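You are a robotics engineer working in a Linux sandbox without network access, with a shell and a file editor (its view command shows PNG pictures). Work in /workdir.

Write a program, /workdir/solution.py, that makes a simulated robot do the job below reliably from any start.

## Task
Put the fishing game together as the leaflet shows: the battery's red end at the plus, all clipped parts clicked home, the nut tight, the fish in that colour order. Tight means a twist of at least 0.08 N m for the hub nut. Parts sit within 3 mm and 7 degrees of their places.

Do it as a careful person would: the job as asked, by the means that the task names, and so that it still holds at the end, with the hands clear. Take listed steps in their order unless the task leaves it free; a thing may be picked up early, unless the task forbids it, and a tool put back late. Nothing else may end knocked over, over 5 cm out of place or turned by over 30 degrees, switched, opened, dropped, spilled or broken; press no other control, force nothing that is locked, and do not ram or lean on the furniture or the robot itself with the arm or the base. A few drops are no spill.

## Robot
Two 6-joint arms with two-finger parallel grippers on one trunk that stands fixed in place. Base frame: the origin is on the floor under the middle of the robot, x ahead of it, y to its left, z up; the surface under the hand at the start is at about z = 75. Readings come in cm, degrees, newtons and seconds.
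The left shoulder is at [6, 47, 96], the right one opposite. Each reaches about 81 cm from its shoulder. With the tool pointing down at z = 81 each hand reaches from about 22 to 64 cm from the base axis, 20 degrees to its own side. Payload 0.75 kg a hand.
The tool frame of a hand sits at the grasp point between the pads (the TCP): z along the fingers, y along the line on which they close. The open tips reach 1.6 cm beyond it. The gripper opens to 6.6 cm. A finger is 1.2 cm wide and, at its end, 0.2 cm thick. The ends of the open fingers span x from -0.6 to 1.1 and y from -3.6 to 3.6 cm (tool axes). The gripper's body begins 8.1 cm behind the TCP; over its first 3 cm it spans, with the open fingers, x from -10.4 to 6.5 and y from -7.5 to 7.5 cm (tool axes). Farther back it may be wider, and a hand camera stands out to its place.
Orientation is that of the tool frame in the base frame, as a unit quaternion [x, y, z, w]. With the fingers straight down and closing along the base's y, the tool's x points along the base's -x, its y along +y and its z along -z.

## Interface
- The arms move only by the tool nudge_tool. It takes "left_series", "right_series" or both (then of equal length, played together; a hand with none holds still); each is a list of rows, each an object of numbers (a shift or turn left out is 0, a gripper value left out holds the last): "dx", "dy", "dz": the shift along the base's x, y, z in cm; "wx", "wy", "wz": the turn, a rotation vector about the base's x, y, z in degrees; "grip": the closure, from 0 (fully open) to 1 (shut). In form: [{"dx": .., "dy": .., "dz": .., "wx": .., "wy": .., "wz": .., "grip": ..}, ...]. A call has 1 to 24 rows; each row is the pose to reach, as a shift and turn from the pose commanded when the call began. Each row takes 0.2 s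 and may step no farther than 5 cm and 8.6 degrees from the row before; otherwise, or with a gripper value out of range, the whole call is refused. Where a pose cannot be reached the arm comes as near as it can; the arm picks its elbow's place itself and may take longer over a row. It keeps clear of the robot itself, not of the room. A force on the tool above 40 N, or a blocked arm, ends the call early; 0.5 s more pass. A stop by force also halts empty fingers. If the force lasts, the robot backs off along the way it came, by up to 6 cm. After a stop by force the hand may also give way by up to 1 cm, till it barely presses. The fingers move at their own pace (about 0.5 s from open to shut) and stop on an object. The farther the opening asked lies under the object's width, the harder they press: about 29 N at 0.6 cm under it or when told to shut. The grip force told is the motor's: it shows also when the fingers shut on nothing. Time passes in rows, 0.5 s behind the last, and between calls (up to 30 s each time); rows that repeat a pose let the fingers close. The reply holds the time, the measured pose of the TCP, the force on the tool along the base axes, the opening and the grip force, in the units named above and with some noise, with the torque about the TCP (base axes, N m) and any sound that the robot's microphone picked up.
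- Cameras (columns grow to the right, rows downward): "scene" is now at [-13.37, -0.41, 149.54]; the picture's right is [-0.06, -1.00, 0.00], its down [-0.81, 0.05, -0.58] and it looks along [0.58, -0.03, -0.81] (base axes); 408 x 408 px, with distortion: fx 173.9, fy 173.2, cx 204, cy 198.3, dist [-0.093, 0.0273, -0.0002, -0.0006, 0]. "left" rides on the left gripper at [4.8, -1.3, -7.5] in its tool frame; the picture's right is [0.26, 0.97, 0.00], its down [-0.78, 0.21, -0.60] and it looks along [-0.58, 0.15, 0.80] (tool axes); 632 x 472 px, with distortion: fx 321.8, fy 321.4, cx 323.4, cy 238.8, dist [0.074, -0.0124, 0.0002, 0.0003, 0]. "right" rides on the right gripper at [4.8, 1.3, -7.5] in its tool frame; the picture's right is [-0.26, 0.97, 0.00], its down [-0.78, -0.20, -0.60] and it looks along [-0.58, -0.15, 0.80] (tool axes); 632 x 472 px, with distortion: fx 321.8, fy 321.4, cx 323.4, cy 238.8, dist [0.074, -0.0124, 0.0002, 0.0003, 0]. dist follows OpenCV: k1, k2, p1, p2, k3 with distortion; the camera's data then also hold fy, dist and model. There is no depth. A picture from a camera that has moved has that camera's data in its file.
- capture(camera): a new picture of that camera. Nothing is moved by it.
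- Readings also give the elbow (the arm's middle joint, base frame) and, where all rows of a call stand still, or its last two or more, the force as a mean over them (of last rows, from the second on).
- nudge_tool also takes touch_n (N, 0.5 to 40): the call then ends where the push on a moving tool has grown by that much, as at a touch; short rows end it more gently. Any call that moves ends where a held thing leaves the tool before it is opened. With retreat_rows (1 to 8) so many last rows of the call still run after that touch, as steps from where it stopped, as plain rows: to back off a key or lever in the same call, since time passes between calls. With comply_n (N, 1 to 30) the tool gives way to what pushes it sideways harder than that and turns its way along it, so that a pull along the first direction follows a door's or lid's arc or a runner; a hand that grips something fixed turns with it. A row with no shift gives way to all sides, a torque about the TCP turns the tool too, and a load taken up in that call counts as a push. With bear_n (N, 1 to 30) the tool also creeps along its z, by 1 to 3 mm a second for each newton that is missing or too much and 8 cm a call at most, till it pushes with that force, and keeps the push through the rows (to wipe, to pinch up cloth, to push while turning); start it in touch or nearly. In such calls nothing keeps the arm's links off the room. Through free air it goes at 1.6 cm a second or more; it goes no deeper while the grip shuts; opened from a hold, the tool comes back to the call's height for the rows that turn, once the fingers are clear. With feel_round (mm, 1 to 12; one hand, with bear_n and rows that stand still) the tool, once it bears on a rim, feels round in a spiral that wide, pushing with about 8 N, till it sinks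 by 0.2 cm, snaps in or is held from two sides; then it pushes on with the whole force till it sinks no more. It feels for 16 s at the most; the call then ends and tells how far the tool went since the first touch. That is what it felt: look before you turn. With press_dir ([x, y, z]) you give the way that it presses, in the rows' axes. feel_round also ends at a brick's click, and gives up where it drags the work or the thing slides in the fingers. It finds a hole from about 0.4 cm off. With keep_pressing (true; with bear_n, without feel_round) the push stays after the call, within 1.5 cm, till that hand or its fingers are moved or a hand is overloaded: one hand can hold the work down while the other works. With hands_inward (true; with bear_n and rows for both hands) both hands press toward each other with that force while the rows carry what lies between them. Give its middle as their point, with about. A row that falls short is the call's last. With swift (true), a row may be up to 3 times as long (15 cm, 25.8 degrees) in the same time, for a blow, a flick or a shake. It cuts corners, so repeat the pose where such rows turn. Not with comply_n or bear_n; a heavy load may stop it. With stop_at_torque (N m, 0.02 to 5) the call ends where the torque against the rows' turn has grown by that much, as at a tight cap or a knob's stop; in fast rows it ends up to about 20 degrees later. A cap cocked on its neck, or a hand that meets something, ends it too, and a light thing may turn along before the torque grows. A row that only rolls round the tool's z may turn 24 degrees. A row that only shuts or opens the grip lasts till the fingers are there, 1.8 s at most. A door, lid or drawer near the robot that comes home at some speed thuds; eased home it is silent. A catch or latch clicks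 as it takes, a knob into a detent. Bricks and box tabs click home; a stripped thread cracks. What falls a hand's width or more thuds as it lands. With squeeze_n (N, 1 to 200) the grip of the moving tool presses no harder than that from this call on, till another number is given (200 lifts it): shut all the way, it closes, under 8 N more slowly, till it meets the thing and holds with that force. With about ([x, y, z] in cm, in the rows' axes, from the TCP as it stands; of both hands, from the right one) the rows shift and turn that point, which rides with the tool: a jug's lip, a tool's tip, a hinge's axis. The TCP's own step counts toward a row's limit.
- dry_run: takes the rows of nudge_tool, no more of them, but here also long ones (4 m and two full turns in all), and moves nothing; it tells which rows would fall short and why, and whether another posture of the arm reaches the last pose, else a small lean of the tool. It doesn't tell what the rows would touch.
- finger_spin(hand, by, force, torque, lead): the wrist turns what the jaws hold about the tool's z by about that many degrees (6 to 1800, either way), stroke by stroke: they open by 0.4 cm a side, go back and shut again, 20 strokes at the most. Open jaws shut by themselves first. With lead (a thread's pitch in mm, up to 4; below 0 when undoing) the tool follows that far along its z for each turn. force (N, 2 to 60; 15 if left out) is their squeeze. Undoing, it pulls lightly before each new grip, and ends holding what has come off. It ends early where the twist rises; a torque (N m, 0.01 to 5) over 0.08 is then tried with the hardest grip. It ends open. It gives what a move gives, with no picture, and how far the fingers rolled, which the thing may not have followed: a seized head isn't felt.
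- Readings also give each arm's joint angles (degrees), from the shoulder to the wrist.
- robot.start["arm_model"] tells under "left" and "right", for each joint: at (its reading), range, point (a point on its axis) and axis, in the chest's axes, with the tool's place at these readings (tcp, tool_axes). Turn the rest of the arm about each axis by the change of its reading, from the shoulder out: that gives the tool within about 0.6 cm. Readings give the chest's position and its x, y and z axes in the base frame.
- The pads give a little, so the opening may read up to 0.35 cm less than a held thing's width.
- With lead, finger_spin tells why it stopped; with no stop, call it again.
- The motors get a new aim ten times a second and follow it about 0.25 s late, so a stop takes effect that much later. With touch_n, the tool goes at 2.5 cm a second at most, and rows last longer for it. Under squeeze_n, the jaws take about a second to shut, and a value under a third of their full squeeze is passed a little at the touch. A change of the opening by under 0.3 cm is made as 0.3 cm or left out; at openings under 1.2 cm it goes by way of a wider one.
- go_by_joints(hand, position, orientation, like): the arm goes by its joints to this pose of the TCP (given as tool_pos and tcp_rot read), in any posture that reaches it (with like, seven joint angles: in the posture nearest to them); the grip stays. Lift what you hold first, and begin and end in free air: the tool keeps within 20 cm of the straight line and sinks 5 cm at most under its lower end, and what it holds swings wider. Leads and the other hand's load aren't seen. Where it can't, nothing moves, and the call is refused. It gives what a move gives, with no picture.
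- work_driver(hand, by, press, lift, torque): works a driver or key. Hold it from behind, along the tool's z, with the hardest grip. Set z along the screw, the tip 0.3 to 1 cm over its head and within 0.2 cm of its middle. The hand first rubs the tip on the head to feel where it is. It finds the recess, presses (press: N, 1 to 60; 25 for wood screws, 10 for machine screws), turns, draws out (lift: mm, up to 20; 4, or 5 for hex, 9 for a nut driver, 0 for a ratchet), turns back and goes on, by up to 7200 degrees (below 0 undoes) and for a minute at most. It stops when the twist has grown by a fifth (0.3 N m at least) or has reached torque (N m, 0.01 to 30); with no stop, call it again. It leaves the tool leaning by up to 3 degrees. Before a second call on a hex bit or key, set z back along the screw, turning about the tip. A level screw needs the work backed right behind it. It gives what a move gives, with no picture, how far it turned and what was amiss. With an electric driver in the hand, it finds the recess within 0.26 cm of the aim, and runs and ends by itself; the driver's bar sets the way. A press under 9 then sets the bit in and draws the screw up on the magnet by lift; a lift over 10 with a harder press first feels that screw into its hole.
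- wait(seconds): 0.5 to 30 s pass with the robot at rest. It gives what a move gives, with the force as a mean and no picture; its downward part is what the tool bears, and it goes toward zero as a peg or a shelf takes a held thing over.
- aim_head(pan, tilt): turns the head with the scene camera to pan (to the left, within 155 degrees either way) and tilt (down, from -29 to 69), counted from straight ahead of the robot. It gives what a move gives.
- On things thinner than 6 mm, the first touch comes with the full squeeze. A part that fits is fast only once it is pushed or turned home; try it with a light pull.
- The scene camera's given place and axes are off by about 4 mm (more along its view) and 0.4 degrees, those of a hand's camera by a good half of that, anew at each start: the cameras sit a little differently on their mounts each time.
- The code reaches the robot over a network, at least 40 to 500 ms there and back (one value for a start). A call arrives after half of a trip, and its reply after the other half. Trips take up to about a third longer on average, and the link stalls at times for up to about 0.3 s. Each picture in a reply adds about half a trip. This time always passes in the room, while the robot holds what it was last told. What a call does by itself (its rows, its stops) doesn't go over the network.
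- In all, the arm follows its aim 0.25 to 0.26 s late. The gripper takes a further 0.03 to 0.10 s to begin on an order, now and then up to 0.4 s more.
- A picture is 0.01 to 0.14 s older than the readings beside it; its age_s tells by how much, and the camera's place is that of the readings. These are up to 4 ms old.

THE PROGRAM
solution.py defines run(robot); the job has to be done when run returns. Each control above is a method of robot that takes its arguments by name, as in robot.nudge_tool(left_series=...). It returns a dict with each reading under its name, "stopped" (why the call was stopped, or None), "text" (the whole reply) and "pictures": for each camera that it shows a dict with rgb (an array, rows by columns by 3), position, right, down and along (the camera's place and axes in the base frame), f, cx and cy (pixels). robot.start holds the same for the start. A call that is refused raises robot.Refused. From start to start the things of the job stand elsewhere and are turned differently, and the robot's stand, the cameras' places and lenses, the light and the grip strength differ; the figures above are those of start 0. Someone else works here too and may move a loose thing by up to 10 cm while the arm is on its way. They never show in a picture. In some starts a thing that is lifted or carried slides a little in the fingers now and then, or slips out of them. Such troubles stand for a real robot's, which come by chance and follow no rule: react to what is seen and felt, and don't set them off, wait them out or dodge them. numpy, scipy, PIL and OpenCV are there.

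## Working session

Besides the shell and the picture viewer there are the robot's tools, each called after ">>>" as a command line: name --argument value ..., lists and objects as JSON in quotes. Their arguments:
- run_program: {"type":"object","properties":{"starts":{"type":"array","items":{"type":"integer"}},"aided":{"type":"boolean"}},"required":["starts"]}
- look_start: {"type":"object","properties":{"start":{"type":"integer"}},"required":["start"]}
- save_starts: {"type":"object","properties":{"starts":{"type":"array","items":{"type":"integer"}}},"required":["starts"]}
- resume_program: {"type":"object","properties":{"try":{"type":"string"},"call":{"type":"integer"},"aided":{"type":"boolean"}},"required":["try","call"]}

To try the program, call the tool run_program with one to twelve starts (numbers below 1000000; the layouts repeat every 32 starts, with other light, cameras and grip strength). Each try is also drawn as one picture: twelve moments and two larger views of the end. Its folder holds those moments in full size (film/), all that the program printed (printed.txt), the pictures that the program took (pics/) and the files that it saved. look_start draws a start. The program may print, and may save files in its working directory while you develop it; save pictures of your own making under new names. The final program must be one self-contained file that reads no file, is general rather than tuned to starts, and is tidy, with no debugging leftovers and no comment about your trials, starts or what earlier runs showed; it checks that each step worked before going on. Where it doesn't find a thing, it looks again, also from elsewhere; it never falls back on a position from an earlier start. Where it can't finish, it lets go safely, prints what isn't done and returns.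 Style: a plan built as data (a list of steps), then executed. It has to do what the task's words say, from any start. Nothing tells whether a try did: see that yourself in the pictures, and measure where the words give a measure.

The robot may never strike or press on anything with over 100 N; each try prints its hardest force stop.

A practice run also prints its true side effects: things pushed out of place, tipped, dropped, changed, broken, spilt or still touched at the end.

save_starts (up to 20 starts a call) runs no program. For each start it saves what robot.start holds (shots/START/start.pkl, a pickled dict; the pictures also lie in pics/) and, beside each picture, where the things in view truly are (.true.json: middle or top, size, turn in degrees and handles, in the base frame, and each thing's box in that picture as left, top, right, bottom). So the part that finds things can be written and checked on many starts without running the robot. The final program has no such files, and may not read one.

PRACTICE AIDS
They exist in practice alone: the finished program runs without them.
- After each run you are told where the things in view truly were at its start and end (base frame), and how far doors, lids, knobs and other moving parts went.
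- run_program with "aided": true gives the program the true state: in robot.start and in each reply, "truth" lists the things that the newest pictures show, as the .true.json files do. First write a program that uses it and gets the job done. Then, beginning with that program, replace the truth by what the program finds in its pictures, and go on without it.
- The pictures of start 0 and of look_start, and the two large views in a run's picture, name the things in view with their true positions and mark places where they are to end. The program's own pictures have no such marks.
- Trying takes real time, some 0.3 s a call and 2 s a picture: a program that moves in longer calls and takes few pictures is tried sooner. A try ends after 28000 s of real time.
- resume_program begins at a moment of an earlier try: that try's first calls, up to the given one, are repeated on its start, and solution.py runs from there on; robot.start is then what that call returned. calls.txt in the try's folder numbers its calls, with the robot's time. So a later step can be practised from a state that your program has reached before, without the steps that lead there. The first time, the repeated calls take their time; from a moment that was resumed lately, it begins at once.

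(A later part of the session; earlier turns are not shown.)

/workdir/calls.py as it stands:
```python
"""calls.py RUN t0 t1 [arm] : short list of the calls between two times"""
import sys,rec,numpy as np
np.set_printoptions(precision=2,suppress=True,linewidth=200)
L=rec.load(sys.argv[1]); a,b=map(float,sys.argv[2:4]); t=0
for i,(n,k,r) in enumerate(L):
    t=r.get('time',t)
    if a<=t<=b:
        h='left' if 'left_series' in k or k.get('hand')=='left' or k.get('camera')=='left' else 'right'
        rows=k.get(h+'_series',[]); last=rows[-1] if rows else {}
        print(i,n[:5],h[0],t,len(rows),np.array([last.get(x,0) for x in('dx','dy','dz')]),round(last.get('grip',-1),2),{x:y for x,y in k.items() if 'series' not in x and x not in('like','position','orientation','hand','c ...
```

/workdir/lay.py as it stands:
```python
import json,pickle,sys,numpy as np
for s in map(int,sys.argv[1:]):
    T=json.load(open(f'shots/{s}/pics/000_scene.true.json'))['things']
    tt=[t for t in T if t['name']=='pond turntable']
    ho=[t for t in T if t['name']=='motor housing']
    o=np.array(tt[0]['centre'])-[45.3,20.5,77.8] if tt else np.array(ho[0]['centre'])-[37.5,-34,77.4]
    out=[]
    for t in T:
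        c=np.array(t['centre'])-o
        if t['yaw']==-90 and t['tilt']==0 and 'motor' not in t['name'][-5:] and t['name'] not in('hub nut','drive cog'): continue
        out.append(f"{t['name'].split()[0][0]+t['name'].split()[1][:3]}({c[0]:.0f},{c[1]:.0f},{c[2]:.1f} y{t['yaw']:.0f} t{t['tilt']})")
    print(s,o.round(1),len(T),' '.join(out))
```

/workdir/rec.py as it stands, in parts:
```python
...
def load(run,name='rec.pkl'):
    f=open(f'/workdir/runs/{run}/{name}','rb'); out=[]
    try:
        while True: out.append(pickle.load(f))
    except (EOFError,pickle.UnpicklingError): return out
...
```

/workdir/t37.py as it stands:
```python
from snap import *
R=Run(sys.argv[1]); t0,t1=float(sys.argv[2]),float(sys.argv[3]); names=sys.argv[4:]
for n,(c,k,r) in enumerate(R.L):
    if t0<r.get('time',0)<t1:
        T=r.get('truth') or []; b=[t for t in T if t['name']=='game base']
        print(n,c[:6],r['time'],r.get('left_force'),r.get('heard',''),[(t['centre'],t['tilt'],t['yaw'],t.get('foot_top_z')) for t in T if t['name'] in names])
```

```bash
cd /workdir && cat src/b_shapes.py | sed -n 20,146p; python3 - <<'EOF'
import rec
L=rec.load('034_start17')
T=[r['truth'] for c,k,r in L if r.get('truth')]
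for x in T[-1]: print(x)
EOF
```

```text
def base_wing(side):
    arc = 3 * heading(np.linspace(0, 90, 9) * DEG)[:, :2] + [7.37, 10.47]
    outline = np.r_[arc, arc * [1, -1], [[2.69, 13.47], [2.69, -13.47]]]
    return Solid([(side * x, y, z) for x, y in outline for z in (BOARD_TOP, BASE_TOP)], BLUE)


def rod_clips(x):
    for y, inner, outer, floor in ((-8.7, .65, .92, 4.0), (-4.3, .65, .92, 4.0), (5.8, .31, .55, 4.3)):
        yield block(x, y, inner, .3, (BASE_TOP, floor), BLUE)
        for side in (-1, 1):
            yield box((x + side * inner, x + side * outer), (y - .3, y + .3), (BASE_TOP, 4.9), BLUE)


BASE = Shape([
    base_wing(1), base_wing(-1),
    box((-2.69, 2.69), (-4.47, 13.47), (BOARD_TOP, BASE_TOP), BLUE),
    box((-2.69, 2.69), (-13.47, -12.8), (BOARD_TOP, BASE_TOP), BLUE),
    box((-2.69, 2.69), (-12.8, -4.47), (BOARD_TOP, BAY_FLOOR), BLUE),
    box((-6.99, -3.98), (-12.51, -5.5), (3.45, 3.46), LABEL),
    block(1.08, -11, .56, .5, (BAY_FLOOR - .01, BAY_FLOOR + .004), RED),
], spacing=.25)
FITTINGS = Shape([
    lathe([(BASE_TOP, 1.4), (3.5, 1.4)], BLUE, SPINDLE),
    lathe([(3.5, .39), (6.3, .39)], BLUE, SPINDLE),
    lathe([(6.3, .3), (7.6, .3)], STEEL, SPINDLE),
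    *rod_clips(-9.2), *rod_clips(9.2),
    *[block(x, y, .25, .25, (BAY_FLOOR, 3.7), BLUE) for x in (-2.42, 2.42) for y in (-5.2, -12.55)],
    *[block(x, y, .2, .15, (BAY_FLOOR, 3.1), BLUE) for x in (-1.9, 1.9) for y in (-10.1, -11.9)],
    *[block(0, y, 1.35, .1, (BAY_FLOOR, 2.4), BLUE) for y in (-4.65, -8.95)],
    *[block(x, y, .1, .4, (BAY_FLOOR, 2.4), BLUE) for x in (-1.25, 1.25) for y in (-5.15, -8.45)],
    block(5.5, -9.3, .5, 1.1, (BASE_TOP, 3.42), BLACK), block(5.5, -8.7, .35, .35, (BASE_TOP, 3.9), WHITE),
])
BOARD = Shape([
    box((-15.3, 13.7), (-35.5, 35.5), (0, BOARD_TOP), WOOD), box((TABLE_EDGE, 42), (-62, 62), (-3, 0), TABLE),
    *[block(x, y, .55, 1, (BOARD_TOP, 2.4), WOOD) for x in (-11, 11) for y in (-8.5, 8.5)],
    *[block(0, y, 1, .55, (BOARD_TOP, 2.4), WOOD) for y in (-14.1, 14.1)],
    box((.5, 12.7), (-31.9, -17.3), (BOARD_TOP, 2.2), WOOD),
    *[block(x, y, .9, .25, (BOARD_TOP, 2.5), WOOD) for x in (-10, -13.6) for y in (-18.3, -28.2, -32.5)],
    *[block(x, 25, .25, 1, (BOARD_TOP, 2.6), WOOD) for x in (-8.3, -11.85)],
    lathe([(BOARD_TOP, .34), (2.55, .34)], WOOD, (4, 25.5, 0), sides=12),
], spacing=.5)

# Room kept free for the leaflet, for the toys behind the board and for the switch.
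CLUTTER = Shape([
    Solid([(x, y, z) for x, z in ((15.5, 0), (23, 26), (42, 26), (42, 0)) for y in (16.5, 62)], WHITE),
    box((15, 30), (-13, 1), (0, 9), GREEN), lathe([(0, 4.6), (2, 4.6), (3.3, 3.6)], HOLLOW, (22.9, -19.8, 0)),
    box((29, 42), (-55, 17), (0, 11), HOLLOW), block(5.5, -9.1, .8, 1.4, (0, 4.3), HOLLOW),
], spacing=5)
PLATFORM = Shape([box((-30, 18.5), (-75, 75), (79, 83.4), BLACK)], spacing=10)


def fish_shape(paint):
    return Shape([
        lathe([(-.45, .87), (0, 1.22), (.69, 1.29), (1.2, 1.26), (1.78, 1.17)], paint),
        lathe([(-1.7, .74), (-1.55, .88), (-.45, .88)], paint),
        disc(.55, 1.78, MOUTH),
    ])


def tooth_pair(angle):
    corners = [(a * radius, b * half, z) for radius, half in ((1.31, .05), (1.07, .155))
               for a, b, z in itertools.product((-1, 1), (-1, 1), (-.6, .02))]
    return Solid(corners @ turn(Z * angle), ORANGE)


MOTOR = Shape([
    box((-1.09, 1.09), (-.37, 2), (-1.35, .44), CREAM),
    rounded_box((-.97, -1.97, -1.33), (.97, -.37, .3), .33, STEEL),
    lathe([(.44, .16), (1.35, .16)], STEEL, (0, 1.44, 0), sides=12),
])
COG = Shape([
    lathe([(-.6, 1.1), (.02, 1.1)], ORANGE), lathe([(.02, .58), (.57, .58)], ORANGE),
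    *[tooth_pair(k * 22.5 * DEG) for k in range(8)], disc(.21, .57, HOLLOW), disc(.21, -.596, HOLLOW),
], spacing=.1)
NUT = Shape([
    lathe([(-.37, 1.27), (.71, 1.27)], WHITE), lathe([(-.7, .78), (-.37, .78)], WHITE),
    disc(.32, .71, HOLLOW), disc(.32, -.696, HOLLOW),
], spacing=.1)
BATTERY = Shape([lathe([(-2.45, .7), (.97, .7)], BLACK), lathe([(.97, .7), (2.32, .7)], RED)])
ROD = Shape([
    lathe([(-8.6, .6), (-2.4, .6)], ORANGE), lathe([(-2.4, .24), (7.6, .24)], ORANGE, sides=16),
    lathe([(4.1, .25), (5.7, .25)], WHITE, sides=16), lathe([(7.6, .44), (8.6, .44)], STEEL, sides=16),
], spacing=.2)
HOUSING = Shape([
    box((-2.93, 2.93), (-4.26, 4.26), (.8, 1), GREEN), box((-2.93, 2.93), (-4.26, -4.06), (-1, 1), GREEN),
    *[block(x, 0, .1, 4.26, (-1, 1), GREEN) for x in (-2.83, 2.83)],
    disc(1.28, 1.11, LIME, (.8, 1.98, 0)), disc(1.09, 1.11, LIME, (-1.1, -.83, 0)), disc(.9, 1.11, LIME, (1.2, -2.62, 0)),
], spacing=.2)
TURNTABLE = Shape([
    lathe([(-.28, 7.72), (.17, 7.72)], TEAL, sides=72), lathe([(-1.4, 7.89), (-.28, 7.89)], TEAL, sides=72),
    lathe([(.17, 1.58), (1.4, 1.58)], TEAL), disc(.42, 1.4, HOLLOW),
    *[disc(.98, .17, HOLLOW, hole) for hole in POND_HOLES],
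], spacing=.25)


# A finger in the tool frame, by its sections: z, from x, to x, and its two faces beyond half the opening.
FINGER = np.array([(1.6, -.15, .85, 0, .15), (-4.05, -2.15, 2.06, .5, 2.5), (-5.2, -2.6, 2.8, .5, 2.6),
                   (-7.5, -2.6, 2.8, .3, 2.6)])
PAD = np.array([.35, 0, 1.3])
WIDEST = 6.6


def finger_section(z, opening):
    x0, x1, inner, outer = (np.interp(-z, -FINGER[:, 0], column) for column in FINGER.T[1:])
    return (x0, x1), (opening / 2 + inner, opening / 2 + outer)


def lattice(xs, ys, zs, spacing):
    """Points on the faces of a box."""
    axes = [np.linspace(min(v), max(v), int(np.ceil(np.ptp(v) / spacing)) + 1) for v in (xs, ys, zs)]
    points = np.stack(np.meshgrid(*axes), -1).reshape(-1, 3)
    spread = np.ptp(points, axis=0) > 0
    return points[(((points == points.min(0)) | (points == points.max(0))) & spread).any(1)]


@lru_cache(maxsize=None)
def hand_points(opening):
    """Points on the fingertips, on the rest of the fingers and on the hand behind them."""
    def fingers(heights, spacing):
        points = np.concatenate([lattice(*finger_section(z, opening), [z], spacing) for z in heights])
        return np.r_[points, points * [1, -1, 1]]
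    body = [lattice((-2.4, 2.2), (-7.5, 7.5), (-7.5, -10), 2.5), lattice((3, 6.4), (-2.3, 2.3), (-7.4, -9), 2.4),
            lattice((-10.4, -3), (-2.2, 2.2), (-10, -14.5), 2.5), lattice((-3, 3), (-3, 3), (-12, -24), 3)]
    return (fingers((1.6, 1.3, .9, .4, -.2), .45), fingers((-1, -1.9, -2.9, -4, -5.2, -6.4), 1.3),
            np.concatenate(body))


{'name': 'pond turntable', 'centre': [51.3, 8.8, 80.0], 'size': [15.8, 15.8, 2.8], 'yaw': -90.0, 'tilt': 0, 'foot_top_z': [78.6, 81.4]}
{'name': 'red fish', 'centre': [56.6, 11.7, 80.6], 'size': [2.6, 2.6, 3.4], 'yaw': -63.0, 'tilt': 0, 'foot_top_z': [78.9, 82.3]}
{'name': 'yellow fish', 'centre': [53.4, 14.4, 80.6], 'size': [2.6, 2.6, 3.4], 'yaw': -78.0, 'tilt': 0, 'foot_top_z': [78.9, 82.3]}
{'name': 'white fish', 'centre': [47.3, 4.3, 80.6], 'size': [2.6, 2.6, 3.4], 'yaw': -103.0, 'tilt': 0, 'foot_top_z': [78.9, 82.3]}
{'name': 'red fish', 'centre': [51.3, 2.9, 80.6], 'size': [2.6, 2.6, 3.4], 'yaw': 168.0, 'tilt': 0, 'foot_top_z': [78.9, 82.3]}
{'name': 'yellow fish', 'centre': [55.1, 4.3, 80.6], 'size': [2.6, 2.6, 3.4], 'yaw': -62.0, 'tilt': 0, 'foot_top_z': [78.9, 82.3]}
{'name': 'white fish', 'centre': [57.2, 7.8, 80.6], 'size': [2.6, 2.6, 3.4], 'yaw': 178.0, 'tilt': 0, 'foot_top_z': [78.9, 82.3]}
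{'name': 'red fish', 'centre': [46.1, 11.8, 80.6], 'size': [2.6, 2.6, 3.4], 'yaw': -92.0, 'tilt': 0, 'foot_top_z': [78.9, 82.3]}
{'name': 'yellow fish', 'centre': [45.5, 7.8, 80.6], 'size': [2.6, 2.6, 3.4], 'yaw': -28.0, 'tilt': 0, 'foot_top_z': [78.9, 82.3]}
{'name': 'white fish', 'centre': [49.2, 14.4, 80.6], 'size': [2.6, 2.6, 3.4], 'yaw': -125.0, 'tilt': 0, 'foot_top_z': [78.9, 82.3]}
{'name': 'game battery', 'centre': [51.3, -6.0, 78.0], 'size': [1.4, 5.0, 1.4], 'yaw': -91.0, 'tilt': 6, 'foot_top_z': [77.2, 78.8]}
{'name': 'geared motor', 'centre': [51.3, -1.8, 78.4], 'size': [4.0, 2.2, 2.7], 'yaw': -91.0, 'tilt': 0, 'foot_top_z': [77.0, 79.7]}
{'name': 'drive cog', 'centre': [51.3, -0.3, 79.4], 'size': [2.3, 2.3, 1.2], 'yaw': -22.0, 'tilt': 0, 'foot_top_z': [78.8, 80.0]}
{'name': 'motor housing', 'centre': [51.3, -3.7, 79.4], 'size': [8.5, 5.9, 2.0], 'yaw': -90.0, 'tilt': 0, 'foot_top_z': [78.4, 80.5]}
{'name': 'hub nut', 'centre': [51.3, 8.8, 82.1], 'size': [2.6, 2.6, 1.4], 'yaw': -14.0, 'tilt': 0, 'foot_top_z': [81.4, 82.8]}
{'name': 'fishing rod', 'centre': [42.1, 4.1, 79.6], 'size': [17.2, 1.2, 1.2], 'yaw': -90.0, 'tilt': 1, 'foot_top_z': [79.0, 80.2]}
```

```bash
cd /workdir && cat src/e_parts.py; ls runs/034_start17 runs/034_start17/film | head -40
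```

```text
# ---------------------------------------------------------------- the parts, and how they can be held

Grips = namedtuple('Grips', 'tools widths costs')


def grips(*families):
    """Tool poses in a part's frame. A family: points between the pads (best first), closing line, width, leans."""
    found = []
    for points, closing, width, leans in families:
        for (rank, point), lean, sign in itertools.product(enumerate(points), leans, (1, -1)):
            approach = turn(closing * lean * DEG) @ -(X if closing[2] else Z)
            rotation = np.c_[np.cross(sign * closing, approach), sign * closing, approach]
            found.append((pose(point - rotation @ PAD, rotation), width, .4 * rank))
    return Grips(*map(np.array, zip(*found)))


# How a part is spotted: its paints, the first being that of the patch which gives it away; how far along its z that
# patch lies, and its radius; the tilts (in degrees) at which it lies; how far it may lean; how many guesses to keep
# for each of these; and changes of pose that leave its bulk much the same.
Marks = namedtuple('Marks', 'paints middle radius lies leans guesses twins')


def turns_about(axis, degrees, point=np.zeros(3)):
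    rotations = about(axis, np.array(degrees) * DEG)
    return pose(point - rotations @ point, rotations)


ITSELF, END_FOR_END = turns_about(1, [0]), turns_about(1, [0, 180])
UPRIGHT, LYING = 0 * Y, 90 * Y


class Kind:
    """A sort of part. fold: how many turns about its z leave it alike, 0 for a round part; rests: the tilts at which
    it can be set down."""

    def __init__(self, name, shape, fold, rests, marks, grips):
        self.name, self.shape, self.fold, self.marks, self.grips = name, shape, fold, marks, grips
        self.round, self.mark = not fold, marks.middle * Z
        self.span = norm(shape.corners - self.mark).max()
        self.turns = turns_about(2, [0] if fold else np.arange(0, 360, 7.5))
        self.rests = [self.resting(turn(tilt * DEG)) for tilt in rests]
        self.points = shape.points[::len(shape.points) // 150 + 1]

    def resting(self, rotation):
        """Its pose on level ground, where the first two of its solids bear it."""
        return pose(-Z * min((solid.corners @ rotation[2]).min() for solid in self.shape.solids[:2]), rotation)

    def plain(self, where):
        """Of the poses that look the same, a round part's with its y level, another's that is turned least."""
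        axis = where[:3, 2]
        if self.fold:
            alike = where @ turns_about(2, range(0, 360, 360 // self.fold))
            return alike[alike[:, 0, 0].argmax()]
        if abs(axis[2]) > .995:
            return where
        level = unit(np.cross(Z, axis))
        return pose(where[:3, 3], np.c_[np.cross(level, axis), level, axis])

    def unlikeness(self, poses, other):
        """The angle by which poses differ from another."""
        return angle_between(poses[..., :3, 2], other[:3, 2]) if self.round else norm(gap(poses, other)[..., 3:])


ANY_LEAN, HALF_LEANS, SIDE_LEANS = range(-180, 180, 10), range(0, 181, 10), range(40, 141, 10)
KINDS = {kind.name: kind for kind in [
    Kind('battery', BATTERY, 0, [LYING], Marks((RED, BLACK), 1.65, .8, [LYING], 40, 1, ITSELF),
         grips(([0 * Z], Y, 1.4, SIDE_LEANS))),
    Kind('motor', MOTOR, 1, [UPRIGHT, LYING, -LYING],
         Marks((STEEL, CREAM), -.45, 1.4, [UPRIGHT, 162 * X], 180, 2, turns_about(1, [0, 90, 180, 270], -.455 * Z)),
         grips(([(0, .5, -.3), (0, .9, -.1)], X, 2.2, ANY_LEAN), ([(0, 0, -.55), (0, 0, -.3)], Y, 4, ANY_LEAN))),
    Kind('cog', COG, 0, [UPRIGHT, LYING], Marks((ORANGE,), -.15, 1, [UPRIGHT, 86 * Y], 180, 1, END_FOR_END),
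         grips(([-.2 * Z, -.05 * Z, .1 * Z, -.4 * Z], Y, 2.4, HALF_LEANS), ([0 * Z], Z, 1.2, [0]))),
    Kind('housing', HOUSING, 1, [UPRIGHT, 90 * X],
         Marks((GREEN, LIME), 0, 3, [UPRIGHT, 180 * X, 90 * X], 45, 3, turns_about(2, [0, 180])),
         grips(([(0, 0, .1), (0, 0, .5), (0, 1.4, .2), (0, -1.4, .2)], X, 5.9, ANY_LEAN))),
    Kind('turntable', TURNTABLE, 9, [UPRIGHT], Marks((TEAL,), -.6, 7, [UPRIGHT], 25, 1, turns_about(2, range(0, 40, 8))),
         grips(*[([.8 * Z], heading(a * DEG), 3.2, range(0, 51, 10)) for a in range(0, 360, 15)])),
    Kind('nut', NUT, 0, [UPRIGHT, LYING], Marks((WHITE,), .1, 1.2, [UPRIGHT, 86 * Y], 180, 1, END_FOR_END),
         grips(([.2 * Z, .4 * Z], Y, 2.6, HALF_LEANS), ([0 * Z], Z, 1.4, [0]))),
    *[Kind(f'{name} fish', fish_shape(paint), 0, [UPRIGHT, LYING],
           Marks((paint,), .3, 1.3, [UPRIGHT, 86 * Y], 180, 1, END_FOR_END),
           grips(([.6 * Z, 1.1 * Z], Y, 2.6, HALF_LEANS), ([.04 * Z], Z, 3.5, [0])))
      for name, paint in (('red', RED), ('yellow', YELLOW), ('white', WHITE))],
    Kind('rod', ROD, 0, [LYING], Marks((ORANGE,), -5.5, 1.2, [LYING], 20, 1, shifted(np.eye(4), np.outer([-1, 0, 1], Z))),
         grips(([-5.35 * Z], Y, 1.2, SIDE_LEANS))),
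]}


class Part:
    """One part: where it is, how well the pictures agreed with that, and the step that has put it in place."""

    def __init__(self, kind, where, score):
        self.kind, self.where, self.score = kind, where, score
        self.placed, self.clicked = None, False

    @property
    def body(self):
        return self.kind.shape, self.where

    @property
    def place(self):
        return self.where[:3, 3]


# ---------------------------------------------------------------- choosing arm, grip and way

Leg = namedtuple('Leg', 'arm grip tool width stop')
REGRIP_COST, TIP_ROOM = 4, .12


def opened(width, play):
    return min(width + 2 * play, WIDEST)


def way_out(tool):
    """Upward, as nearly as the pads allow."""
    return unit(Z - tool[:3, 1] * tool[2, 1])


def strain(arm, tools):
    """How awkward these tool poses are for the arm; infinite where it can't take them and rise from them."""
    low, high = arm.angles_for(tools), arm.angles_for(shifted(tools, 4 * Z))
    slack = np.minimum(low - JOINT_RANGE[:, 0], JOINT_RANGE[:, 1] - low)
    cost = (np.clip(1 - slack / (np.array([20, 10, 14, 70, 20, 40]) * DEG), 0, None) ** 2).sum(-1) * 2
    return np.where(in_range(low) & in_range(high), cost, np.inf)


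def holds(arms, kind, grips, where, terrain, play, least=TIP_ROOM):
    """For each arm and grip: the cost of holding a part at this pose, and the tool pose that costs least."""
    tools = kind.plain(where) @ kind.turns[:, None] @ grips.tools
    tilt, sway = angle_between(tools[..., :3, 2], -Z), abs(tools[..., 2, 1])
    costs = np.full((len(arms), *tilt.shape), np.inf)
    chosen = (tilt < 75 * DEG) & (sway < .7)
    for cost, arm in zip(costs, arms):
        cost[chosen] = strain(arm, tools[chosen])
    costs += (tilt / (30 * DEG)) ** 2 + (sway / .4) ** 2 + grips.costs
    for width in np.unique(grips.widths):
        chosen = np.isfinite(costs).any(0) & (grips.widths == width)
        bare, fair, ample = (terrain.hand_room(tools[chosen], opened(width, play), extra) for extra in (-1, 0, 1))
        costs[:, chosen] += np.where(bare < least, np.inf, (ample < TIP_ROOM) * 1.5 + (fair < TIP_ROOM) * 6)
    best = costs.argmin(1)
    return costs.min(1).ravel(), tools[best, np.arange(best.shape[1])].reshape(-1, 4, 4)


def stopovers(kind, terrain, count=10):
    """Poses in which a part can be set down on level places of the table, the board and the base, spread far apart."""
    spots = np.stack(np.meshgrid(np.arange(-13, 12.), np.arange(-43, 44.), [0]), -1).reshape(-1, 3)
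    spots[:, 2] = terrain.height(spots)
    spots = spots[abs(spots[:, 2:] - [0, BOARD_TOP, BASE_TOP]).min(1) < .08]
    footprint = np.r_[kind.points, kind.shape.inner, kind.shape.scatter(.3, .8)]
    for rest in kind.rests:
        for attitude in turns_about(2, range(0, 360, 360 if kind.round and rest[2, 2] > .99 else 30)) @ rest:
            free = spots[(abs(terrain.height(spots[:, None] + carry(attitude, footprint), 0) - spots[:, 2:]) < .08).all(1)]
            apart = np.full(len(free), 7.)
            for _ in range(count):
                if len(free) and apart.max() > 3:
                    spot = free[np.argmax(apart - .01 * norm(free - [-5.5, -3, BASE_TOP]))]
                    apart = np.minimum(apart, norm(free - spot))
                    yield shifted(attitude, spot)


def choose_leg(arms, part, goal, terrain, failed=()):
    """How to take the part next, and where to set it down if it can't go to its goal in one grip; None if there is no
    way. Grips like those that have failed count for worse."""
    kind = part.kind
    taking, tools = holds(arms, kind, kind.grips, part.where, terrain, .4)
    for grip in failed:
        taking += np.tile(1.5 * (norm(gap(kind.grips.tools, grip)[:, 3:]) < 25 * DEG), len(arms))
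    direct = onward = 1.5 * holds(arms, kind, kind.grips, goal, terrain, .25)[0]
    if (taking + direct).min() > taking.min() + direct.min() + REGRIP_COST or np.isinf(taking + direct).all():
        stops = list(stopovers(kind, terrain))
        halting = np.array([holds(arms, kind, kind.grips, stop, terrain, .4)[0] for stop in stops] + [direct + np.inf])
        for _ in range(3):
            by_stop = halting + (halting + onward).min(1)[:, None] + REGRIP_COST
            onward = np.minimum(direct, by_stop.min(0))
    best = (taking + onward).argmin()
    if np.isinf(taking[best] + onward[best]):
        return None
    arm, grip = divmod(best, len(kind.grips.widths))
    stop = stops[by_stop[:, best].argmin()] if onward[best] < direct[best] else None
    print('leg', kind.name, arms[arm].name, 'cost', round(taking[best], 1), round(onward[best], 1), 'tilt', round(angle_between(tools[best][:3, 2], -Z) / DEG), None if stop is None else (stop[:3, 3].round(1), stop[:3, 2].round(1)), file=LOG)
    return Leg(arms[arm], kind.grips.tools[grip], tools[best], kind.grips.widths[grip], stop)


runs/034_start17:
calls.txt
film
film.png
log.txt
pics
printed.txt
rec.pkl
shots0.png
shots1.png
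snap.pkl
solution.py

runs/034_start17/film:
00_0s.png
01_37s.png
02_93s.png
03_164s.png
04_261s.png
05_361s.png
06_548s.png
07_764s.png
08_940s.png
09_1104s.png
10_1361s.png
11_1526s.png
```

```bash
cd /workdir && python3 calls.py 034_start21 856 940 | cut -c1-200; python3 t37.py 034_start21 890 900 "hub nut" | tail -2; python3 lay.py 21
```

```text
457 nudge l 856.7 2 [ 0. -0. -0.] -1 {'stop_at_torque': 0.13} [45.98, 3.76, 83.78] [8.1, -7.6, -3.3] 2.46 13.6  
458 wait r 858.0 0 [0 0 0] -1 {'seconds': 0.5} [30.11, -47.11, 116.33] [-0.3, 0.3, 0.2] 6.49 0.1  
459 wait r 859.2 0 [0 0 0] -1 {'seconds': 0.5} [30.11, -47.11, 116.33] [0.2, 0.5, -0.2] 6.49 0.0  
460 nudge l 860.7 1 [-0.01  0.17 -0.55] 0.39  [45.95, 3.77, 84.02] [-7.6, 10.2, -1.4] 3.97 0.1  
461 nudge l 861.7 1 [0. 0. 0.] 0.39  [45.96, 3.75, 84.03] [-6.5, 7.7, -0.8] 3.97 0.0  
462 nudge l 867.2 24 [ 0.38  0.28 -0.17] -1  [46.25, 3.68, 83.85] [9.1, -9.9, -0.3] 3.97 0.0  
463 nudge l 872.8 24 [ 0. -0.  0.] -1  [46.18, 3.78, 84.16] [-9.9, 11.5, -0.6] 3.97 0.0  
464 nudge l 874.2 3 [0. 0. 0.] -1  [46.12, 3.89, 83.72] [-6.4, 8.2, -1.4] 3.97 0.1  
465 nudge l 875.2 1 [-0.19 -0.12 -0.6 ] -1  [46.29, 3.77, 83.77] [-2.0, 3.2, 0.7] 3.97 0.0  
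466 nudge l 876.7 1 [ 0.12 -0.15  0.92] 1.0 {'squeeze_n': 16} [46.26, 3.74, 83.85] [9.0, -9.7, -0.4] 2.46 14.4  
467 nudge l 877.7 1 [0. 0. 0.] 1.0 {'squeeze_n': 16} [46.26, 3.74, 83.85] [8.2, -8.5, -0.1] 2.46 14.5  
468 nudge l 887.2 24 [0.13 0.2  0.5 ] -1 {'stop_at_torque': 0.13} [46.2, 3.69, 84.37] [-2.8, 2.3, -4.2] 2.46 14.4  
469 nudge l 892.8 24 [ 0.   -0.   -0.04] -1 {'stop_at_torque': 0.13} [46.21, 3.81, 83.86] [2.3, -3.5, -5.2] 2.46 14.1  
470 nudge l 894.0 2 [-0.21  0.22 -1.7 ] -1 {'stop_at_torque': 0.13} [46.22, 3.83, 83.85] [-10.9, 10.5, -1.4] 2.46 14.6  
471 wait r 895.2 0 [0 0 0] -1 {'seconds': 0.5} [30.11, -47.11, 116.33] [0.0, 0.2, -0.4] 6.49 0.1  
472 wait r 896.5 0 [0 0 0] -1 {'seconds': 0.5} [30.11, -47.11, 116.33] [-0.4, 0.9, 0.1] 6.49 0.1  
473 nudge l 898.0 1 [ 0.   -0.38  1.31] 0.39  [46.2, 3.86, 83.87] [5.9, -4.9, -0.9] 4.05 0.1  
474 nudge l 898.9 1 [0. 0. 0.] 0.39  [46.2, 3.86, 83.88] [5.3, -4.9, -1.8] 4.05 0.0  
475 nudge l 904.7 24 [-0.07  0.02 -0.33] -1  [46.11, 3.74, 83.83] [2.3, -2.2, -1.2] 4.05 0.1  
476 nudge l 910.2 24 [0. 0. 0.] -1  [46.11, 3.74, 83.65] [0.2, 1.5, -2.1] 4.05 0.0  
477 nudge l 911.6 3 [0. 0. 0.] -1  [46.18, 3.69, 83.53] [12.2, -13.0, -0.1] 4.05 0.0  
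478 nudge l 912.6 1 [ 0.18 -0.05  1.14] -1  [46.08, 3.84, 83.83] [0.6, 0.0, -4.6] 4.05 0.0  
479 nudge l 913.7 2 [-0.13  0.18 -1.79] -1  [46.1, 3.9, 83.66] [-10.8, 11.4, -0.1] 4.05 0.1  
480 nudge l 914.7 1 [ 0.04 -0.03 -0.02] -1  [46.35, 3.76, 83.75] [3.5, -4.8, 1.6] 4.05 0.0  
481 nudge l 916.8 1 [ 0.17 -0.16  0.97] 1.0 {'squeeze_n': 16} [46.39, 3.56, 84.56] [-10.1, 12.1, -0.2] 0.0 6.9  
482 nudge l 917.7 1 [0. 0. 0.] 1.0 {'squeeze_n': 16} [46.4, 3.55, 84.56] [-6.5, 6.9, -0.8] 0.0 6.7  
483 nudge l 919.3 1 [0. 0. 0.] 0.39  [46.36, 3.54, 84.43] [-0.4, 0.8, -1.3] 3.99 0.1  
484 nudge l 921.1 5 [-0.41  0.23  5.68] -1  [45.98, 3.95, 88.78] [0.1, -1.0, -3.2] 3.99 0.0  
485 nudge l 922.6 3 [ 0.37  0.09 -3.64] 0.39  [46.17, 3.74, 86.89] [-13.5, 13.1, -2.0] 3.99 0.1  
486 nudge l 925.1 8 [-0.01  0.05 -0.11] -1  [46.16, 3.79, 86.2] [-6.7, 6.0, -1.1] 3.99 0.1  
487 wait r 926.4 0 [0 0 0] -1 {'seconds': 0.5} [30.11, -47.11, 116.33] [-0.3, 0.5, 0.1] 6.49 0.0  
488 wait r 927.6 0 [0 0 0] -1 {'seconds': 0.5} [30.11, -47.11, 116.33] [0.0, 0.8, -0.5] 6.49 0.1  
489 nudge l 930.2 9 [ 0.09 -0.06 -0.45] -1  [46.23, 3.73, 84.97] [14.8, -16.0, -0.5] 3.99 0.1  
490 nudge l 931.9 4 [-0.26 -0.03 -2.21] -1  [46.34, 3.77, 84.33] [-6.9, 6.9, 1.1] 3.99 0.1  
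491 nudge l 933.0 1 [-0.12 -0.   -0.09] -1  [46.15, 3.89, 84.07] [-5.9, 5.4, 0.6] 3.99 0.0  
492 nudge l 934.1 1 [ 0.1  -0.06  0.84] 1.0 {'squeeze_n': 16} [46.37, 3.87, 84.43] [4.7, -4.1, -0.1] 1.97 0.0  
493 nudge l 935.1 1 [0. 0. 0.] 1.0 {'squeeze_n': 16} [46.36, 3.8, 84.41] [6.3, -6.7, 0.2] 0.0 2.5  
494 nudge l 936.6 1 [0. 0. 0.] 0.39  [46.29, 3.85, 84.54] [-11.0, 13.2, 0.5] 3.99 0.0  
495 nudge l 938.4 5 [-0.38  0.53  5.46] -1  [45.85, 4.31, 89.01] [12.5, -15.1, 1.1] 3.99 0.0  
496 nudge l 939.9 3 [ 0.12 -0.73 -3.76] 0.39  [46.14, 3.78, 86.66] [-9.0, 11.3, 0.1] 3.99 0.1  
473 nudge_ 898.0 [5.9, -4.9, -0.9]  [([46.3, 3.8, 82.2], 0, 88.0, [81.5, 82.9])]
474 nudge_ 898.9 [5.3, -4.9, -1.8]  [([46.3, 3.8, 82.2], 0, 88.0, [81.5, 82.9])]
21 [5. 5. 0.] 16 yfis(41,-22,78.1 y152 t0) yfis(59,-38,76.7 y60 t0) gmot(28,-17,77.5 y79 t90) dcog(27,27,77.0 y-142 t0) hnut(27,12,77.1 y123 t0)
```

```bash
cd /workdir && for s in runs/033_start* runs/034_start*; do echo $s $(grep -a "stroke " $s/log.txt | head -1) $(grep -a "  grip \[" $s/log.txt | sed -E 's/.*grip \[([^]]*)\].*/\1/' | awk '{printf "%s ", $3}'); done
```

```text
runs/033_start1 stroke left 312 tilt 0 -0.05 -0.01 0.1 0.13 0.14 0.09 0.14 0.06 0.24 0.12 0.22 0.01
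runs/033_start10 stroke right 312 tilt 0 0.18 0.1 0.21 0.23 0.18 0.23 0.26 0.17 0.27 -0.09 -0.07 0.16
runs/033_start3 stroke right 114 tilt 35 -0.25 0.08 -0.31 -0.22 -0.09 0.21 -0.07 -0.25 -0.12 -0.25 -0.11 -0.01 0.09 -0.31 -0.35 -0.09 -0.16 0.06 -0.04 0.13 0.14 0.11 -0.07 -0.12 -0.02 0.05 -0. -0.17
runs/033_start32 stroke right 312 tilt 0 -0.42 -0.05 0.04 0.03 0.18 0.29 0.12 0.1 0.32 0.31 0.33 0.09
runs/033_start37 stroke left 312 tilt 0 0.02 0.01 0.35 0.31 0.09 0.26 0.16 -0.02 0.15 0.01 -0.05 0.02
runs/033_start4 stroke left 126 tilt 25 0.14 0.18 -0.29 -0.05 0.24 -0.06 0.03 -0.48 -0.41 -0.37 -0.21 -0.05 -0.14 0.16 0.28 -0.06 0.11 0.02 -0.06 -0.21 0.02 -0.04 -0.08 -0.01
runs/033_start50 stroke left 312 tilt 0 0.03 0.1 0.14 0.11 0.06 0.22 0.23 -0.09 0.04 0.11 0.12 -0.04
runs/033_start7 stroke left 120 tilt 25 0.14 -0.17 -0.11 -0.28 0.04 -0.13 -0.06 -0.2 -0.12 -0.13 0.07 -0.63 -0.07 -0.33 -0.43 -0.45 0.04 -0.14 -0.13 0.09 -0.03 -0.04 0.22
runs/034_start11 stroke right 312 tilt 0 0.04 0.18 0.31 0.07 0.4 0.29 -0.14 0.56 0.58 0.05 0.15 0.22
runs/034_start12 stroke right 312 tilt 0 -0.16 0.17 0.25 0.26 0.15 0.28 0.27 0.27 -0.01 0.25 0.16 0.15 0.17 -0.08
runs/034_start13 stroke left 318 tilt 0 -0. 0.12 0.19 0.26 0.09 0.19 0.25 -0.02 -0.04 0.22 -0.08 0.11 -0.08
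runs/034_start14 stroke left 162 tilt 15 -0.39 0.4 -0.08 -0.31 0.05 -0.18 0.08 -0.12 0.17 0.12 -0.24 0.11 0.17 0.16 0.15 0.03 0. -0.04 -0.07 -0.19
runs/034_start15 stroke right 312 tilt 0 -0.03 0.08 0.24 0.07 0.19 0.26 0.34 -0.04 0.28 0.22 -0.05 0.18
runs/034_start17 stroke left 168 tilt 15 0.06 0.03 -0.24 0.38 0.09 -0.04 -0.02 0.02 -0.25 -0.02 0.02 0.26 -0.03 -0.1 0.06 0.13 -0.27
runs/034_start19 stroke left 168 tilt 15 -0.05 0.26 0.08 -0.13 0.07 0.02 0.29 0.1 0.47 0.02 -0.18 0.14 0.07 0.03 -0.06 0.13 0.04 0.02 -0.1 -0.15 -0.17 -0.26 -0.21 -0.06 -0.16 -0.09 -0.15 0.13 0.04 -0.03 -0.09
runs/034_start21 stroke left 300 tilt 0 -0.05 -0.24 -0.14 0.04 -0.06 -0.19 -0.98 -0.33 -0.26 0.48 0.17 0.09 -0.17
runs/034_start6 stroke left 318 tilt 0 0.04 0.19 -0.05 0.2 0.19 0.03 0.12 0.19 -0. 0.1 0.31 0. 0.12
runs/034_start9 stroke left 162 tilt 15 0.04 0.22 -0.14 -0.07 0.23 -0.07 0.08 0.05 -0.01 -0.23 0.26 -0.02 -0.22 -0.25 -0.04 0.37 -0.18 -0.1
```

```bash
cd /workdir && cat src/a_geometry.py; sed -n 1,19p src/b_shapes.py; cat src/c_vision.py
```

```text
import itertools
from collections import Counter, namedtuple
from functools import cached_property, lru_cache

import cv2
import numpy as np
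from scipy.ndimage import gaussian_filter, maximum_filter
from scipy.optimize import least_squares
from scipy.spatial import ConvexHull
from scipy.spatial.transform import Rotation

cv2.setNumThreads(1)
DEG = np.pi / 180
X, Y, Z = np.eye(3)


class Trouble(Exception):
    """A step did not go as it should."""


class Lost(Trouble):
    """Trying again won't help."""


# ---------------------------------------------------------------- poses

def turn(vector):
    return cv2.Rodrigues(np.asarray(vector, float))[0]


def turn_vector(rotation):
    return Rotation.from_matrix(rotation).as_rotvec()


def pose(place=(0, 0, 0), rotation=np.eye(3)):
    out = np.zeros(np.shape(rotation)[:-2] + (4, 4))
    out[..., :3, :3], out[..., :3, 3], out[..., 3, 3] = rotation, place, 1
    return out


def inverse(p):
    back = np.swapaxes(p[..., :3, :3], -1, -2)
    return pose(-(back @ p[..., :3, 3:])[..., 0], back)


def twisted(twist):
    return pose(twist[:3], turn(twist[3:]))


def twist_of(p):
    return np.r_[p[:3, 3], turn_vector(p[:3, :3])]


def gap(a, b):
    """The shift and the turn that lead from pose b to pose a."""
    twist = turn_vector(a[..., :3, :3] @ np.swapaxes(b[..., :3, :3], -1, -2))
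    return np.concatenate([a[..., :3, 3] - b[..., :3, 3], twist], -1)


def shifted(p, shift):
    place = p[..., :3, 3] + shift
    return pose(place, np.broadcast_to(p[..., :3, :3], place.shape + (3,)))


def spun(p, vector, about=None):
    """The pose turned about a point, by default its own origin."""
    about = p[:3, 3] if about is None else about
    rotation = turn(vector)
    return pose(about + rotation @ (p[:3, 3] - about), rotation @ p[:3, :3])


def carry(p, points):
    return points @ np.swapaxes(p[..., :3, :3], -1, -2) + p[..., None, :3, 3]


def norm(v):
    return np.sqrt((np.asarray(v) ** 2).sum(-1))


def unit(v):
    return v / np.maximum(norm(v), 1e-12)[..., None]


def angle_between(a, b):
    return np.arccos(np.clip((unit(a) * unit(b)).sum(-1), -1, 1))


def swing(a, b):
    """The smallest turn that takes direction a to direction b."""
    axis = np.cross(a, b)
    if norm(axis) < 1e-9:
        axis = np.cross(a, [.6, .8, .01])
    return unit(axis) * angle_between(a, b)


def heading(angle):
    return np.stack([np.cos(angle), np.sin(angle), np.zeros_like(angle)], -1)


# ---------------------------------------------------------------- shapes

class Solid:
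    """A convex piece of one paint: its planes, and its edges with the normals on both sides."""

    def __init__(self, points, paint):
        self.paint = paint
        hull = ConvexHull(points)
        self.corners = hull.points[hull.vertices]
        self.planes = np.unique(hull.equations.round(6), axis=0)
        self.centre = (self.corners.min(0) + self.corners.max(0)) / 2
        self.radius = norm(self.corners - self.centre).max()
        face, corner = np.nonzero(hull.neighbors > np.arange(len(hull.neighbors))[:, None])
        normals = np.stack([hull.equations[face, :3], hull.equations[hull.neighbors[face, corner], :3]], 1)
        ends = hull.points[hull.simplices[face[:, None], (corner[:, None] + [1, 2]) % 3]]
        bent = angle_between(normals[:, 0], normals[:, 1]) > 1e-3
        self.ends, self.normals = ends[bent], normals[bent]


def box(xs, ys, zs, paint):
    return Solid(list(itertools.product(xs, ys, zs)), paint)


def ring_points(profile, at=(0, 0, 0), axis=2, sides=28):
    around = heading(np.arange(sides) * 2 * np.pi / sides)
    points = np.concatenate([around * radius + Z * height for height, radius in profile])
    return np.roll(points, axis - 2, 1) + at


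def lathe(profile, paint, at=(0, 0, 0), axis=2, sides=28):
    """A solid of revolution from (height, radius) pairs."""
    return Solid(ring_points(profile, at, axis, sides), paint)


def disc(radius, height, paint, at=(0, 0, 0)):
    return lathe([(height - .01, radius), (height + .004, radius)], paint, at)


class Shape:
    """Solids that move together, with points along their edges."""

    def __init__(self, solids, spacing=.15):
        self.solids = solids
        self.corners = np.concatenate([s.corners for s in solids])
        self.radius, self.size = norm(self.corners).max(), np.ptp(self.corners, axis=0)
        self.centres = np.array([s.centre for s in solids])
        self.radii = np.array([s.radius for s in solids])
        ends = np.concatenate([s.ends for s in solids])
        counts = np.floor(norm(ends[:, 1] - ends[:, 0]) / spacing + np.random.default_rng(0).random(len(ends)))
        edge = np.repeat(np.arange(len(ends)), counts.astype(int))
        share = (np.arange(len(edge)) - np.searchsorted(edge, edge) + .5) / counts[edge]
        span = ends[edge, 1] - ends[edge, 0]
        self.points, self.tangents = ends[edge, 0] + span * share[:, None], unit(span)
        self.normals = np.concatenate([s.normals for s in solids])[edge]
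        self.creased = angle_between(self.normals[:, 0], self.normals[:, 1]) > 40 * DEG

    def contains(self, points, margin=0):
        return np.any([(points @ s.planes[:, :3].T + s.planes[:, 3] < margin).all(-1) for s in self.solids], 0)

    def scatter(self, deepest, farthest):
        """Points spread evenly between two distances from the surface."""
        low, high = self.corners.min(0) - farthest, self.corners.max(0) + farthest
        points = np.random.default_rng(0).uniform(low, high, (3000, 3))
        return points[self.contains(points, farthest) & ~self.contains(points, deepest)][:200]

    @cached_property
    def inner(self):
        return self.scatter(-9, 0)

    def cast(self, origin, rays):
        """Depth, paint (-1 for a miss) and normal where unit rays first meet the shape."""
        depth, paint, normal = np.full(len(rays), np.inf), np.full(len(rays), -1), np.zeros((len(rays), 3))
        centres = self.centres - origin
        near = (centres @ rays.T) ** 2 > ((centres ** 2).sum(1) - self.radii ** 2)[:, None]
        for solid, chosen in zip(self.solids, near):
            chosen = np.flatnonzero(chosen)
            if len(chosen):
                slope = rays[chosen] @ solid.planes[:, :3].T + 1e-12
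                reach = -(solid.planes[:, :3] @ origin + solid.planes[:, 3]) / slope
                entries = np.where(slope < 0, reach, 0)
                face = entries.argmax(1)
                entry = entries[np.arange(len(face)), face]
                hit = (entry > 0) & (entry < depth[chosen]) & (entry < np.where(slope > 0, reach, np.inf).min(1))
                chosen = chosen[hit]
                depth[chosen], paint[chosen], normal[chosen] = entry[hit], solid.paint, solid.planes[face[hit], :3]
        return depth, paint, normal


def cast(bodies, origin, rays):
    """Shape.cast over several (shape, pose) pairs."""
    depth, paint, normal = np.full(len(rays), np.inf), np.full(len(rays), -1), np.zeros((len(rays), 3))
    for shape, where in bodies:
        rotation = where[:3, :3]
        d, p, n = shape.cast((origin - where[:3, 3]) @ rotation, rays @ rotation)
        nearer = d < depth
        depth[nearer], paint[nearer], normal[nearer] = d[nearer], p[nearer], n[nearer] @ rotation.T
    return depth, paint, normal


# ---------------------------------------------------------------- the things, in cm
# The work frame has its origin on the table under the middle of the blue base, x away from the robot and z up.

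WOOD, BLUE, LABEL, RED, YELLOW, WHITE, ORANGE, GREEN, LIME, TEAL, CREAM, STEEL, BLACK, MOUTH, HOLLOW, TABLE = range(16)
BOARD_TOP, BAY_FLOOR, BASE_TOP, TABLE_EDGE = 1.4, 2.05, 3.4, -18
SPINDLE = np.array([0, 3.8, 0])
POND_HOLES = 6 * heading((np.arange(9) * 40 - 90) * DEG)


def rounded_box(low, high, radius, paint):
    ball = ring_points([(radius * np.sin(a), radius * np.cos(a)) for a in np.arange(-90, 91, 30) * DEG], sides=12)
    inner = itertools.product(*zip(np.add(low, radius), np.subtract(high, radius)))
    return Solid(np.concatenate([ball + corner for corner in inner]).round(6), paint)


def block(x, y, half_x, half_y, zs, paint):
    return box((x - half_x, x + half_x), (y - half_y, y + half_y), zs, paint)


# ---------------------------------------------------------------- pictures

# Per paint: log(R/G) and log(B/G) at its palest and at its deepest, their scatter, and its range of log brightness.
PAINTS = np.array([
    (.13, -.27, .25, -.5, .045, 3.6, 5.4), (-.22, .24, -.56, .5, .06, 3.4, 5.3), (.02, -.5, .12, -1.05, .07, 3.9, 5.5),
    (.7, -.05, 1.15, -.25, .17, 3.5, 5.2), (.1, -.7, .26, -1.65, .07, 3.6, 5.4), (.01, -.01, .1, -.16, .04, 4.1, 5.6),
    (.38, -.35, .72, -1.05, .07, 3.5, 5.3), (-.3, -.3, -.72, -.62, .08, 3.4, 5.3), (-.17, -.33, -.36, -.7, .07, 4, 5.4),
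    (-.5, .07, -.92, .08, .07, 3.6, 5.3), (0, 0, .1, -.18, .045, 3.8, 5.6), (-.08, .08, .12, -.22, .05, 3.6, 5.6),
    (-.04, .04, .06, -.08, .06, 2.5, 4.7), (.05, 0, .6, 0, .1, 3.3, 5.5), (-1, .1, .6, -.8, .5, 2, 4.6),
    (.06, -.26, .3, -.85, .04, 3, 5.5)], np.float32)
Outline = namedtuple('Outline', 'points pixels across paints weights')


def colour_features(rgb):
    logs = np.log(np.asarray(rgb, np.float32) + 8)
    return np.stack([logs[..., 0] - logs[..., 1], logs[..., 2] - logs[..., 1], logs.mean(-1)], -1)


def likeness(features, paint, tolerance=5, any_light=False):
    """From 1 for the very colour of a paint down to 0. any_light: it may lie in deep shade or be bleached by glare."""
    red, blue, light = np.moveaxis(features, -1, 0)
    pale_red, pale_blue, deep_red, deep_blue, scatter, darkest, lightest = np.moveaxis(PAINTS[paint], -1, 0)
    if any_light:
        unbleached = np.clip((5.4 - light) / .6, 0, 1)
        pale_red, pale_blue, darkest, lightest = pale_red * unbleached, pale_blue * unbleached, darkest - .8, 5.6
    red, blue, deep_red, deep_blue = red - pale_red, blue - pale_blue, deep_red - pale_red, deep_blue - pale_blue
    depth = ((red * deep_red + blue * deep_blue) / (deep_red ** 2 + deep_blue ** 2)).clip(0, 1)
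    distance = ((red - depth * deep_red) ** 2 + (blue - depth * deep_blue) ** 2) / (scatter ** 2 + 6 * np.exp(-2 * light))
    distance += ((light - light.clip(darkest, lightest)) / .25) ** 2
    return 1 / (1 + (distance / tolerance) ** 2)


def unlike_wood(features):
    return (1 - likeness(features, WOOD, 2.5)) * (1 - likeness(features, TABLE, 2.5))


@lru_cache(maxsize=3)
def straightening(fx, fy, cx, cy, dist, size):
    matrix = np.array([[fx, 0, cx], [0, fy, cy], [0, 0, 1]])
    return cv2.initUndistortRectifyMap(matrix, np.array(dist), None, matrix, size, cv2.CV_32FC2)[0]


def camera_pose(shot):
    return pose(shot['position'], Rotation.from_matrix(np.c_[shot['right'], shot['down'], shot['along']]).as_matrix())


class View:
    """A picture without distortion, and the pose of its camera."""

    def __init__(self, shot, where, tint=0):
        self.where, self.tint = where, tint
        self.focal = np.array([shot['f'], shot.get('fy', shot['f'])])
        self.centre = np.array([shot['cx'], shot['cy']])
        self.size = shot['rgb'].shape[1::-1]
        lookup = straightening(*self.focal, *self.centre, tuple(shot.get('dist', [0] * 5)), self.size)
        self.image = cv2.remap(np.ascontiguousarray(shot['rgb']), lookup, None, cv2.INTER_CUBIC)
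        self.open = np.zeros(shot['rgb'].shape[:2], np.uint8)
        self.open[3:-3, 3:-3] = 1
        self.open = cv2.remap(self.open, lookup, None, cv2.INTER_NEAREST)

    def project(self, points):
        local = (points - self.where[:3, 3]) @ self.where[:3, :3]
        return local[..., :2] / np.maximum(local[..., 2:], .3) * self.focal + self.centre

    def rays(self, pixels):
        return unit(np.c_[(pixels - self.centre) / self.focal, np.ones(len(pixels))]) @ self.where[:3, :3].T

    def shows(self, pixels):
        column, row = np.clip(pixels + .5, 0, np.subtract(self.size, 1)).astype(int).T
        return (self.open[row, column] > 0).T

    def colours(self, pixels):
        grid = pixels.reshape(len(pixels), -1, 2).astype(np.float32)
        return cv2.remap(self.image, grid, None, cv2.INTER_LINEAR).reshape(*pixels.shape[:-1], 3).astype(np.float32)

    def features(self, rgb):
        return colour_features(rgb) - self.tint

    def outline(self, shape, where, others=(), most=260):
        """Where edges of the shape should show, and which paints lie on their two sides."""
        eye = self.where[:3, 3]
        facing = np.einsum('nki,ni->nk', shape.normals, (eye - where[:3, 3]) @ where[:3, :3] - shape.points) > 0
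        chosen = np.flatnonzero((facing[:, 0] != facing[:, 1]) | (facing[:, 0] & shape.creased))
        points = carry(where, shape.points[chosen])
        pixels = self.project(points)
        along = self.project(points + shape.tangents[chosen] @ where[:3, :3].T * .01) - pixels
        keep = np.flatnonzero(self.shows(pixels))
        keep = keep[np.linspace(0, len(keep) - 1, min(len(keep), most)).astype(int)]
        points, pixels, along = points[keep], pixels[keep], along[keep]
        across = unit(along[:, ::-1] * [1, -1])
        probes = np.concatenate([pixels - 1.5 * across, pixels + 1.5 * across, pixels])
        depth, paint, normal = cast([(shape, where), *others], eye, self.rays(probes))
        depth, paint, normal = np.minimum(depth, 1e3).reshape(3, -1), paint.reshape(3, -1), normal.reshape(3, -1, 3)
        distance = norm(points - eye)
        marked = (paint[0] != paint[1]) | ((normal[0] * normal[1]).sum(1) < .8) | (abs(depth[0] - depth[1]) > 1)
        keep = marked & (depth[2] > distance - .06) & (paint[:2].max(0) >= 0)
        weights = np.minimum(norm(along) * distance / self.focal[0] * 100, 1)
        return Outline(points[keep], pixels[keep], across[keep], paint[:2, keep].T, weights[keep])

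    def search(self, outline, reach):
        """Offsets of the edges found across each outline point, and how well each one suits its paints."""
        steps = np.arange(-reach - 3, reach + 4)
        line = outline.pixels[:, None] + steps[:, None] * outline.across[:, None]
        aside = 1.3 * outline.across[:, None, ::-1] * [1, -1]
        rgb = (self.colours(line - aside) + self.colours(line) + self.colours(line + aside)) / 3
        change = norm(rgb[:, 4:-1] - rgb[:, 2:-3]), norm(rgb[:, 3:-2] - rgb[:, 1:-4]), norm(rgb[:, 5:] - rgb[:, 3:-2])
        middle, before, after = change
        offsets = steps[3:-2] + (after - before) / np.maximum(2 * (2 * middle - before - after), 1e-3)
        contrast = (middle / (4 + .07 * rgb[:, 3:-2].mean(-1))) ** 2
        features = self.features(rgb)
        sides = features[:, 1:-4], features[:, 5:]
        first, second = outline.paints[:, :1], outline.paints[:, 1:]
        suits = 1
        for side, paint, other in ((sides[0], first, second), (sides[1], second, first)):
            own, foreign = likeness(side, paint, 12, True), likeness(side, other)
            suits = suits * np.where(paint < 0, 1 - .7 * foreign, .03 + .97 * own)
        peak = (middle > before) & (middle >= after) & self.shows(line[:, 3:-2])
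        return offsets, peak * suits * contrast / (2 + contrast)

    def slopes(self, outline, about):
        """Pixels that each edge moves per shift and turn (about a point) of the shape."""
        local = (outline.points - self.where[:3, 3]) @ self.where[:3, :3]
        flat = outline.across * self.focal / local[:, 2:]
        pull = np.c_[flat, -(flat * local[:, :2]).sum(1) / local[:, 2]] @ self.where[:3, :3].T
        return np.c_[pull, np.cross(outline.points - about, pull)]


Fit = namedtuple('Fit', 'where score firmness')


def fit_pose(shape, start, views, leeway, reaches=(10, 5, 3), others=(), most=260):
    """Draw the shape's edges onto those in the views. leeway: how far it may stray, as a 6 x 6 covariance."""
    where, stiffness = start, np.linalg.inv(leeway)
    for reach in reaches:
        seen = [(view, outline) for view in views for outline in [view.outline(shape, where, others, most)]
                if len(outline.points)]
        if not seen:
            return Fit(where, 0., np.zeros((6, 6)))
        slopes = np.concatenate([view.slopes(outline, where[:3, 3]) for view, outline in seen])
        weights = np.concatenate([outline.weights for _, outline in seen])
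        offsets, evidence = map(np.concatenate, zip(*[view.search(outline, reach) for view, outline in seen]))
        home = np.r_[start[:3, 3] - where[:3, 3], turn_vector(start[:3, :3] @ where[:3, :3].T)]
        step = np.zeros(6)
        for blur in np.geomspace(reach / 2, max(reach / 6, .8), 5):
            pull = evidence * np.exp(-.5 * ((offsets - (slopes @ step)[:, None]) / blur) ** 2)
            total = pull.sum(1) + 1e-9
            weighted = slopes.T * (weights * total / (total + .1) / blur ** 2 / 4)
            firmness = weighted @ slopes
            step = np.linalg.solve(firmness + stiffness, weighted @ ((pull * offsets).sum(1) / total) + stiffness @ home)
        where = shifted(spun(where, step[3:]), step[:3])
    return Fit(where, float(pull.max(1) @ weights / (weights.sum() + 5)), firmness)


def leeway(shift, angle):
    return np.diag(np.r_[np.broadcast_to(shift, 3), np.broadcast_to(angle, 3) * DEG] ** 2)
```

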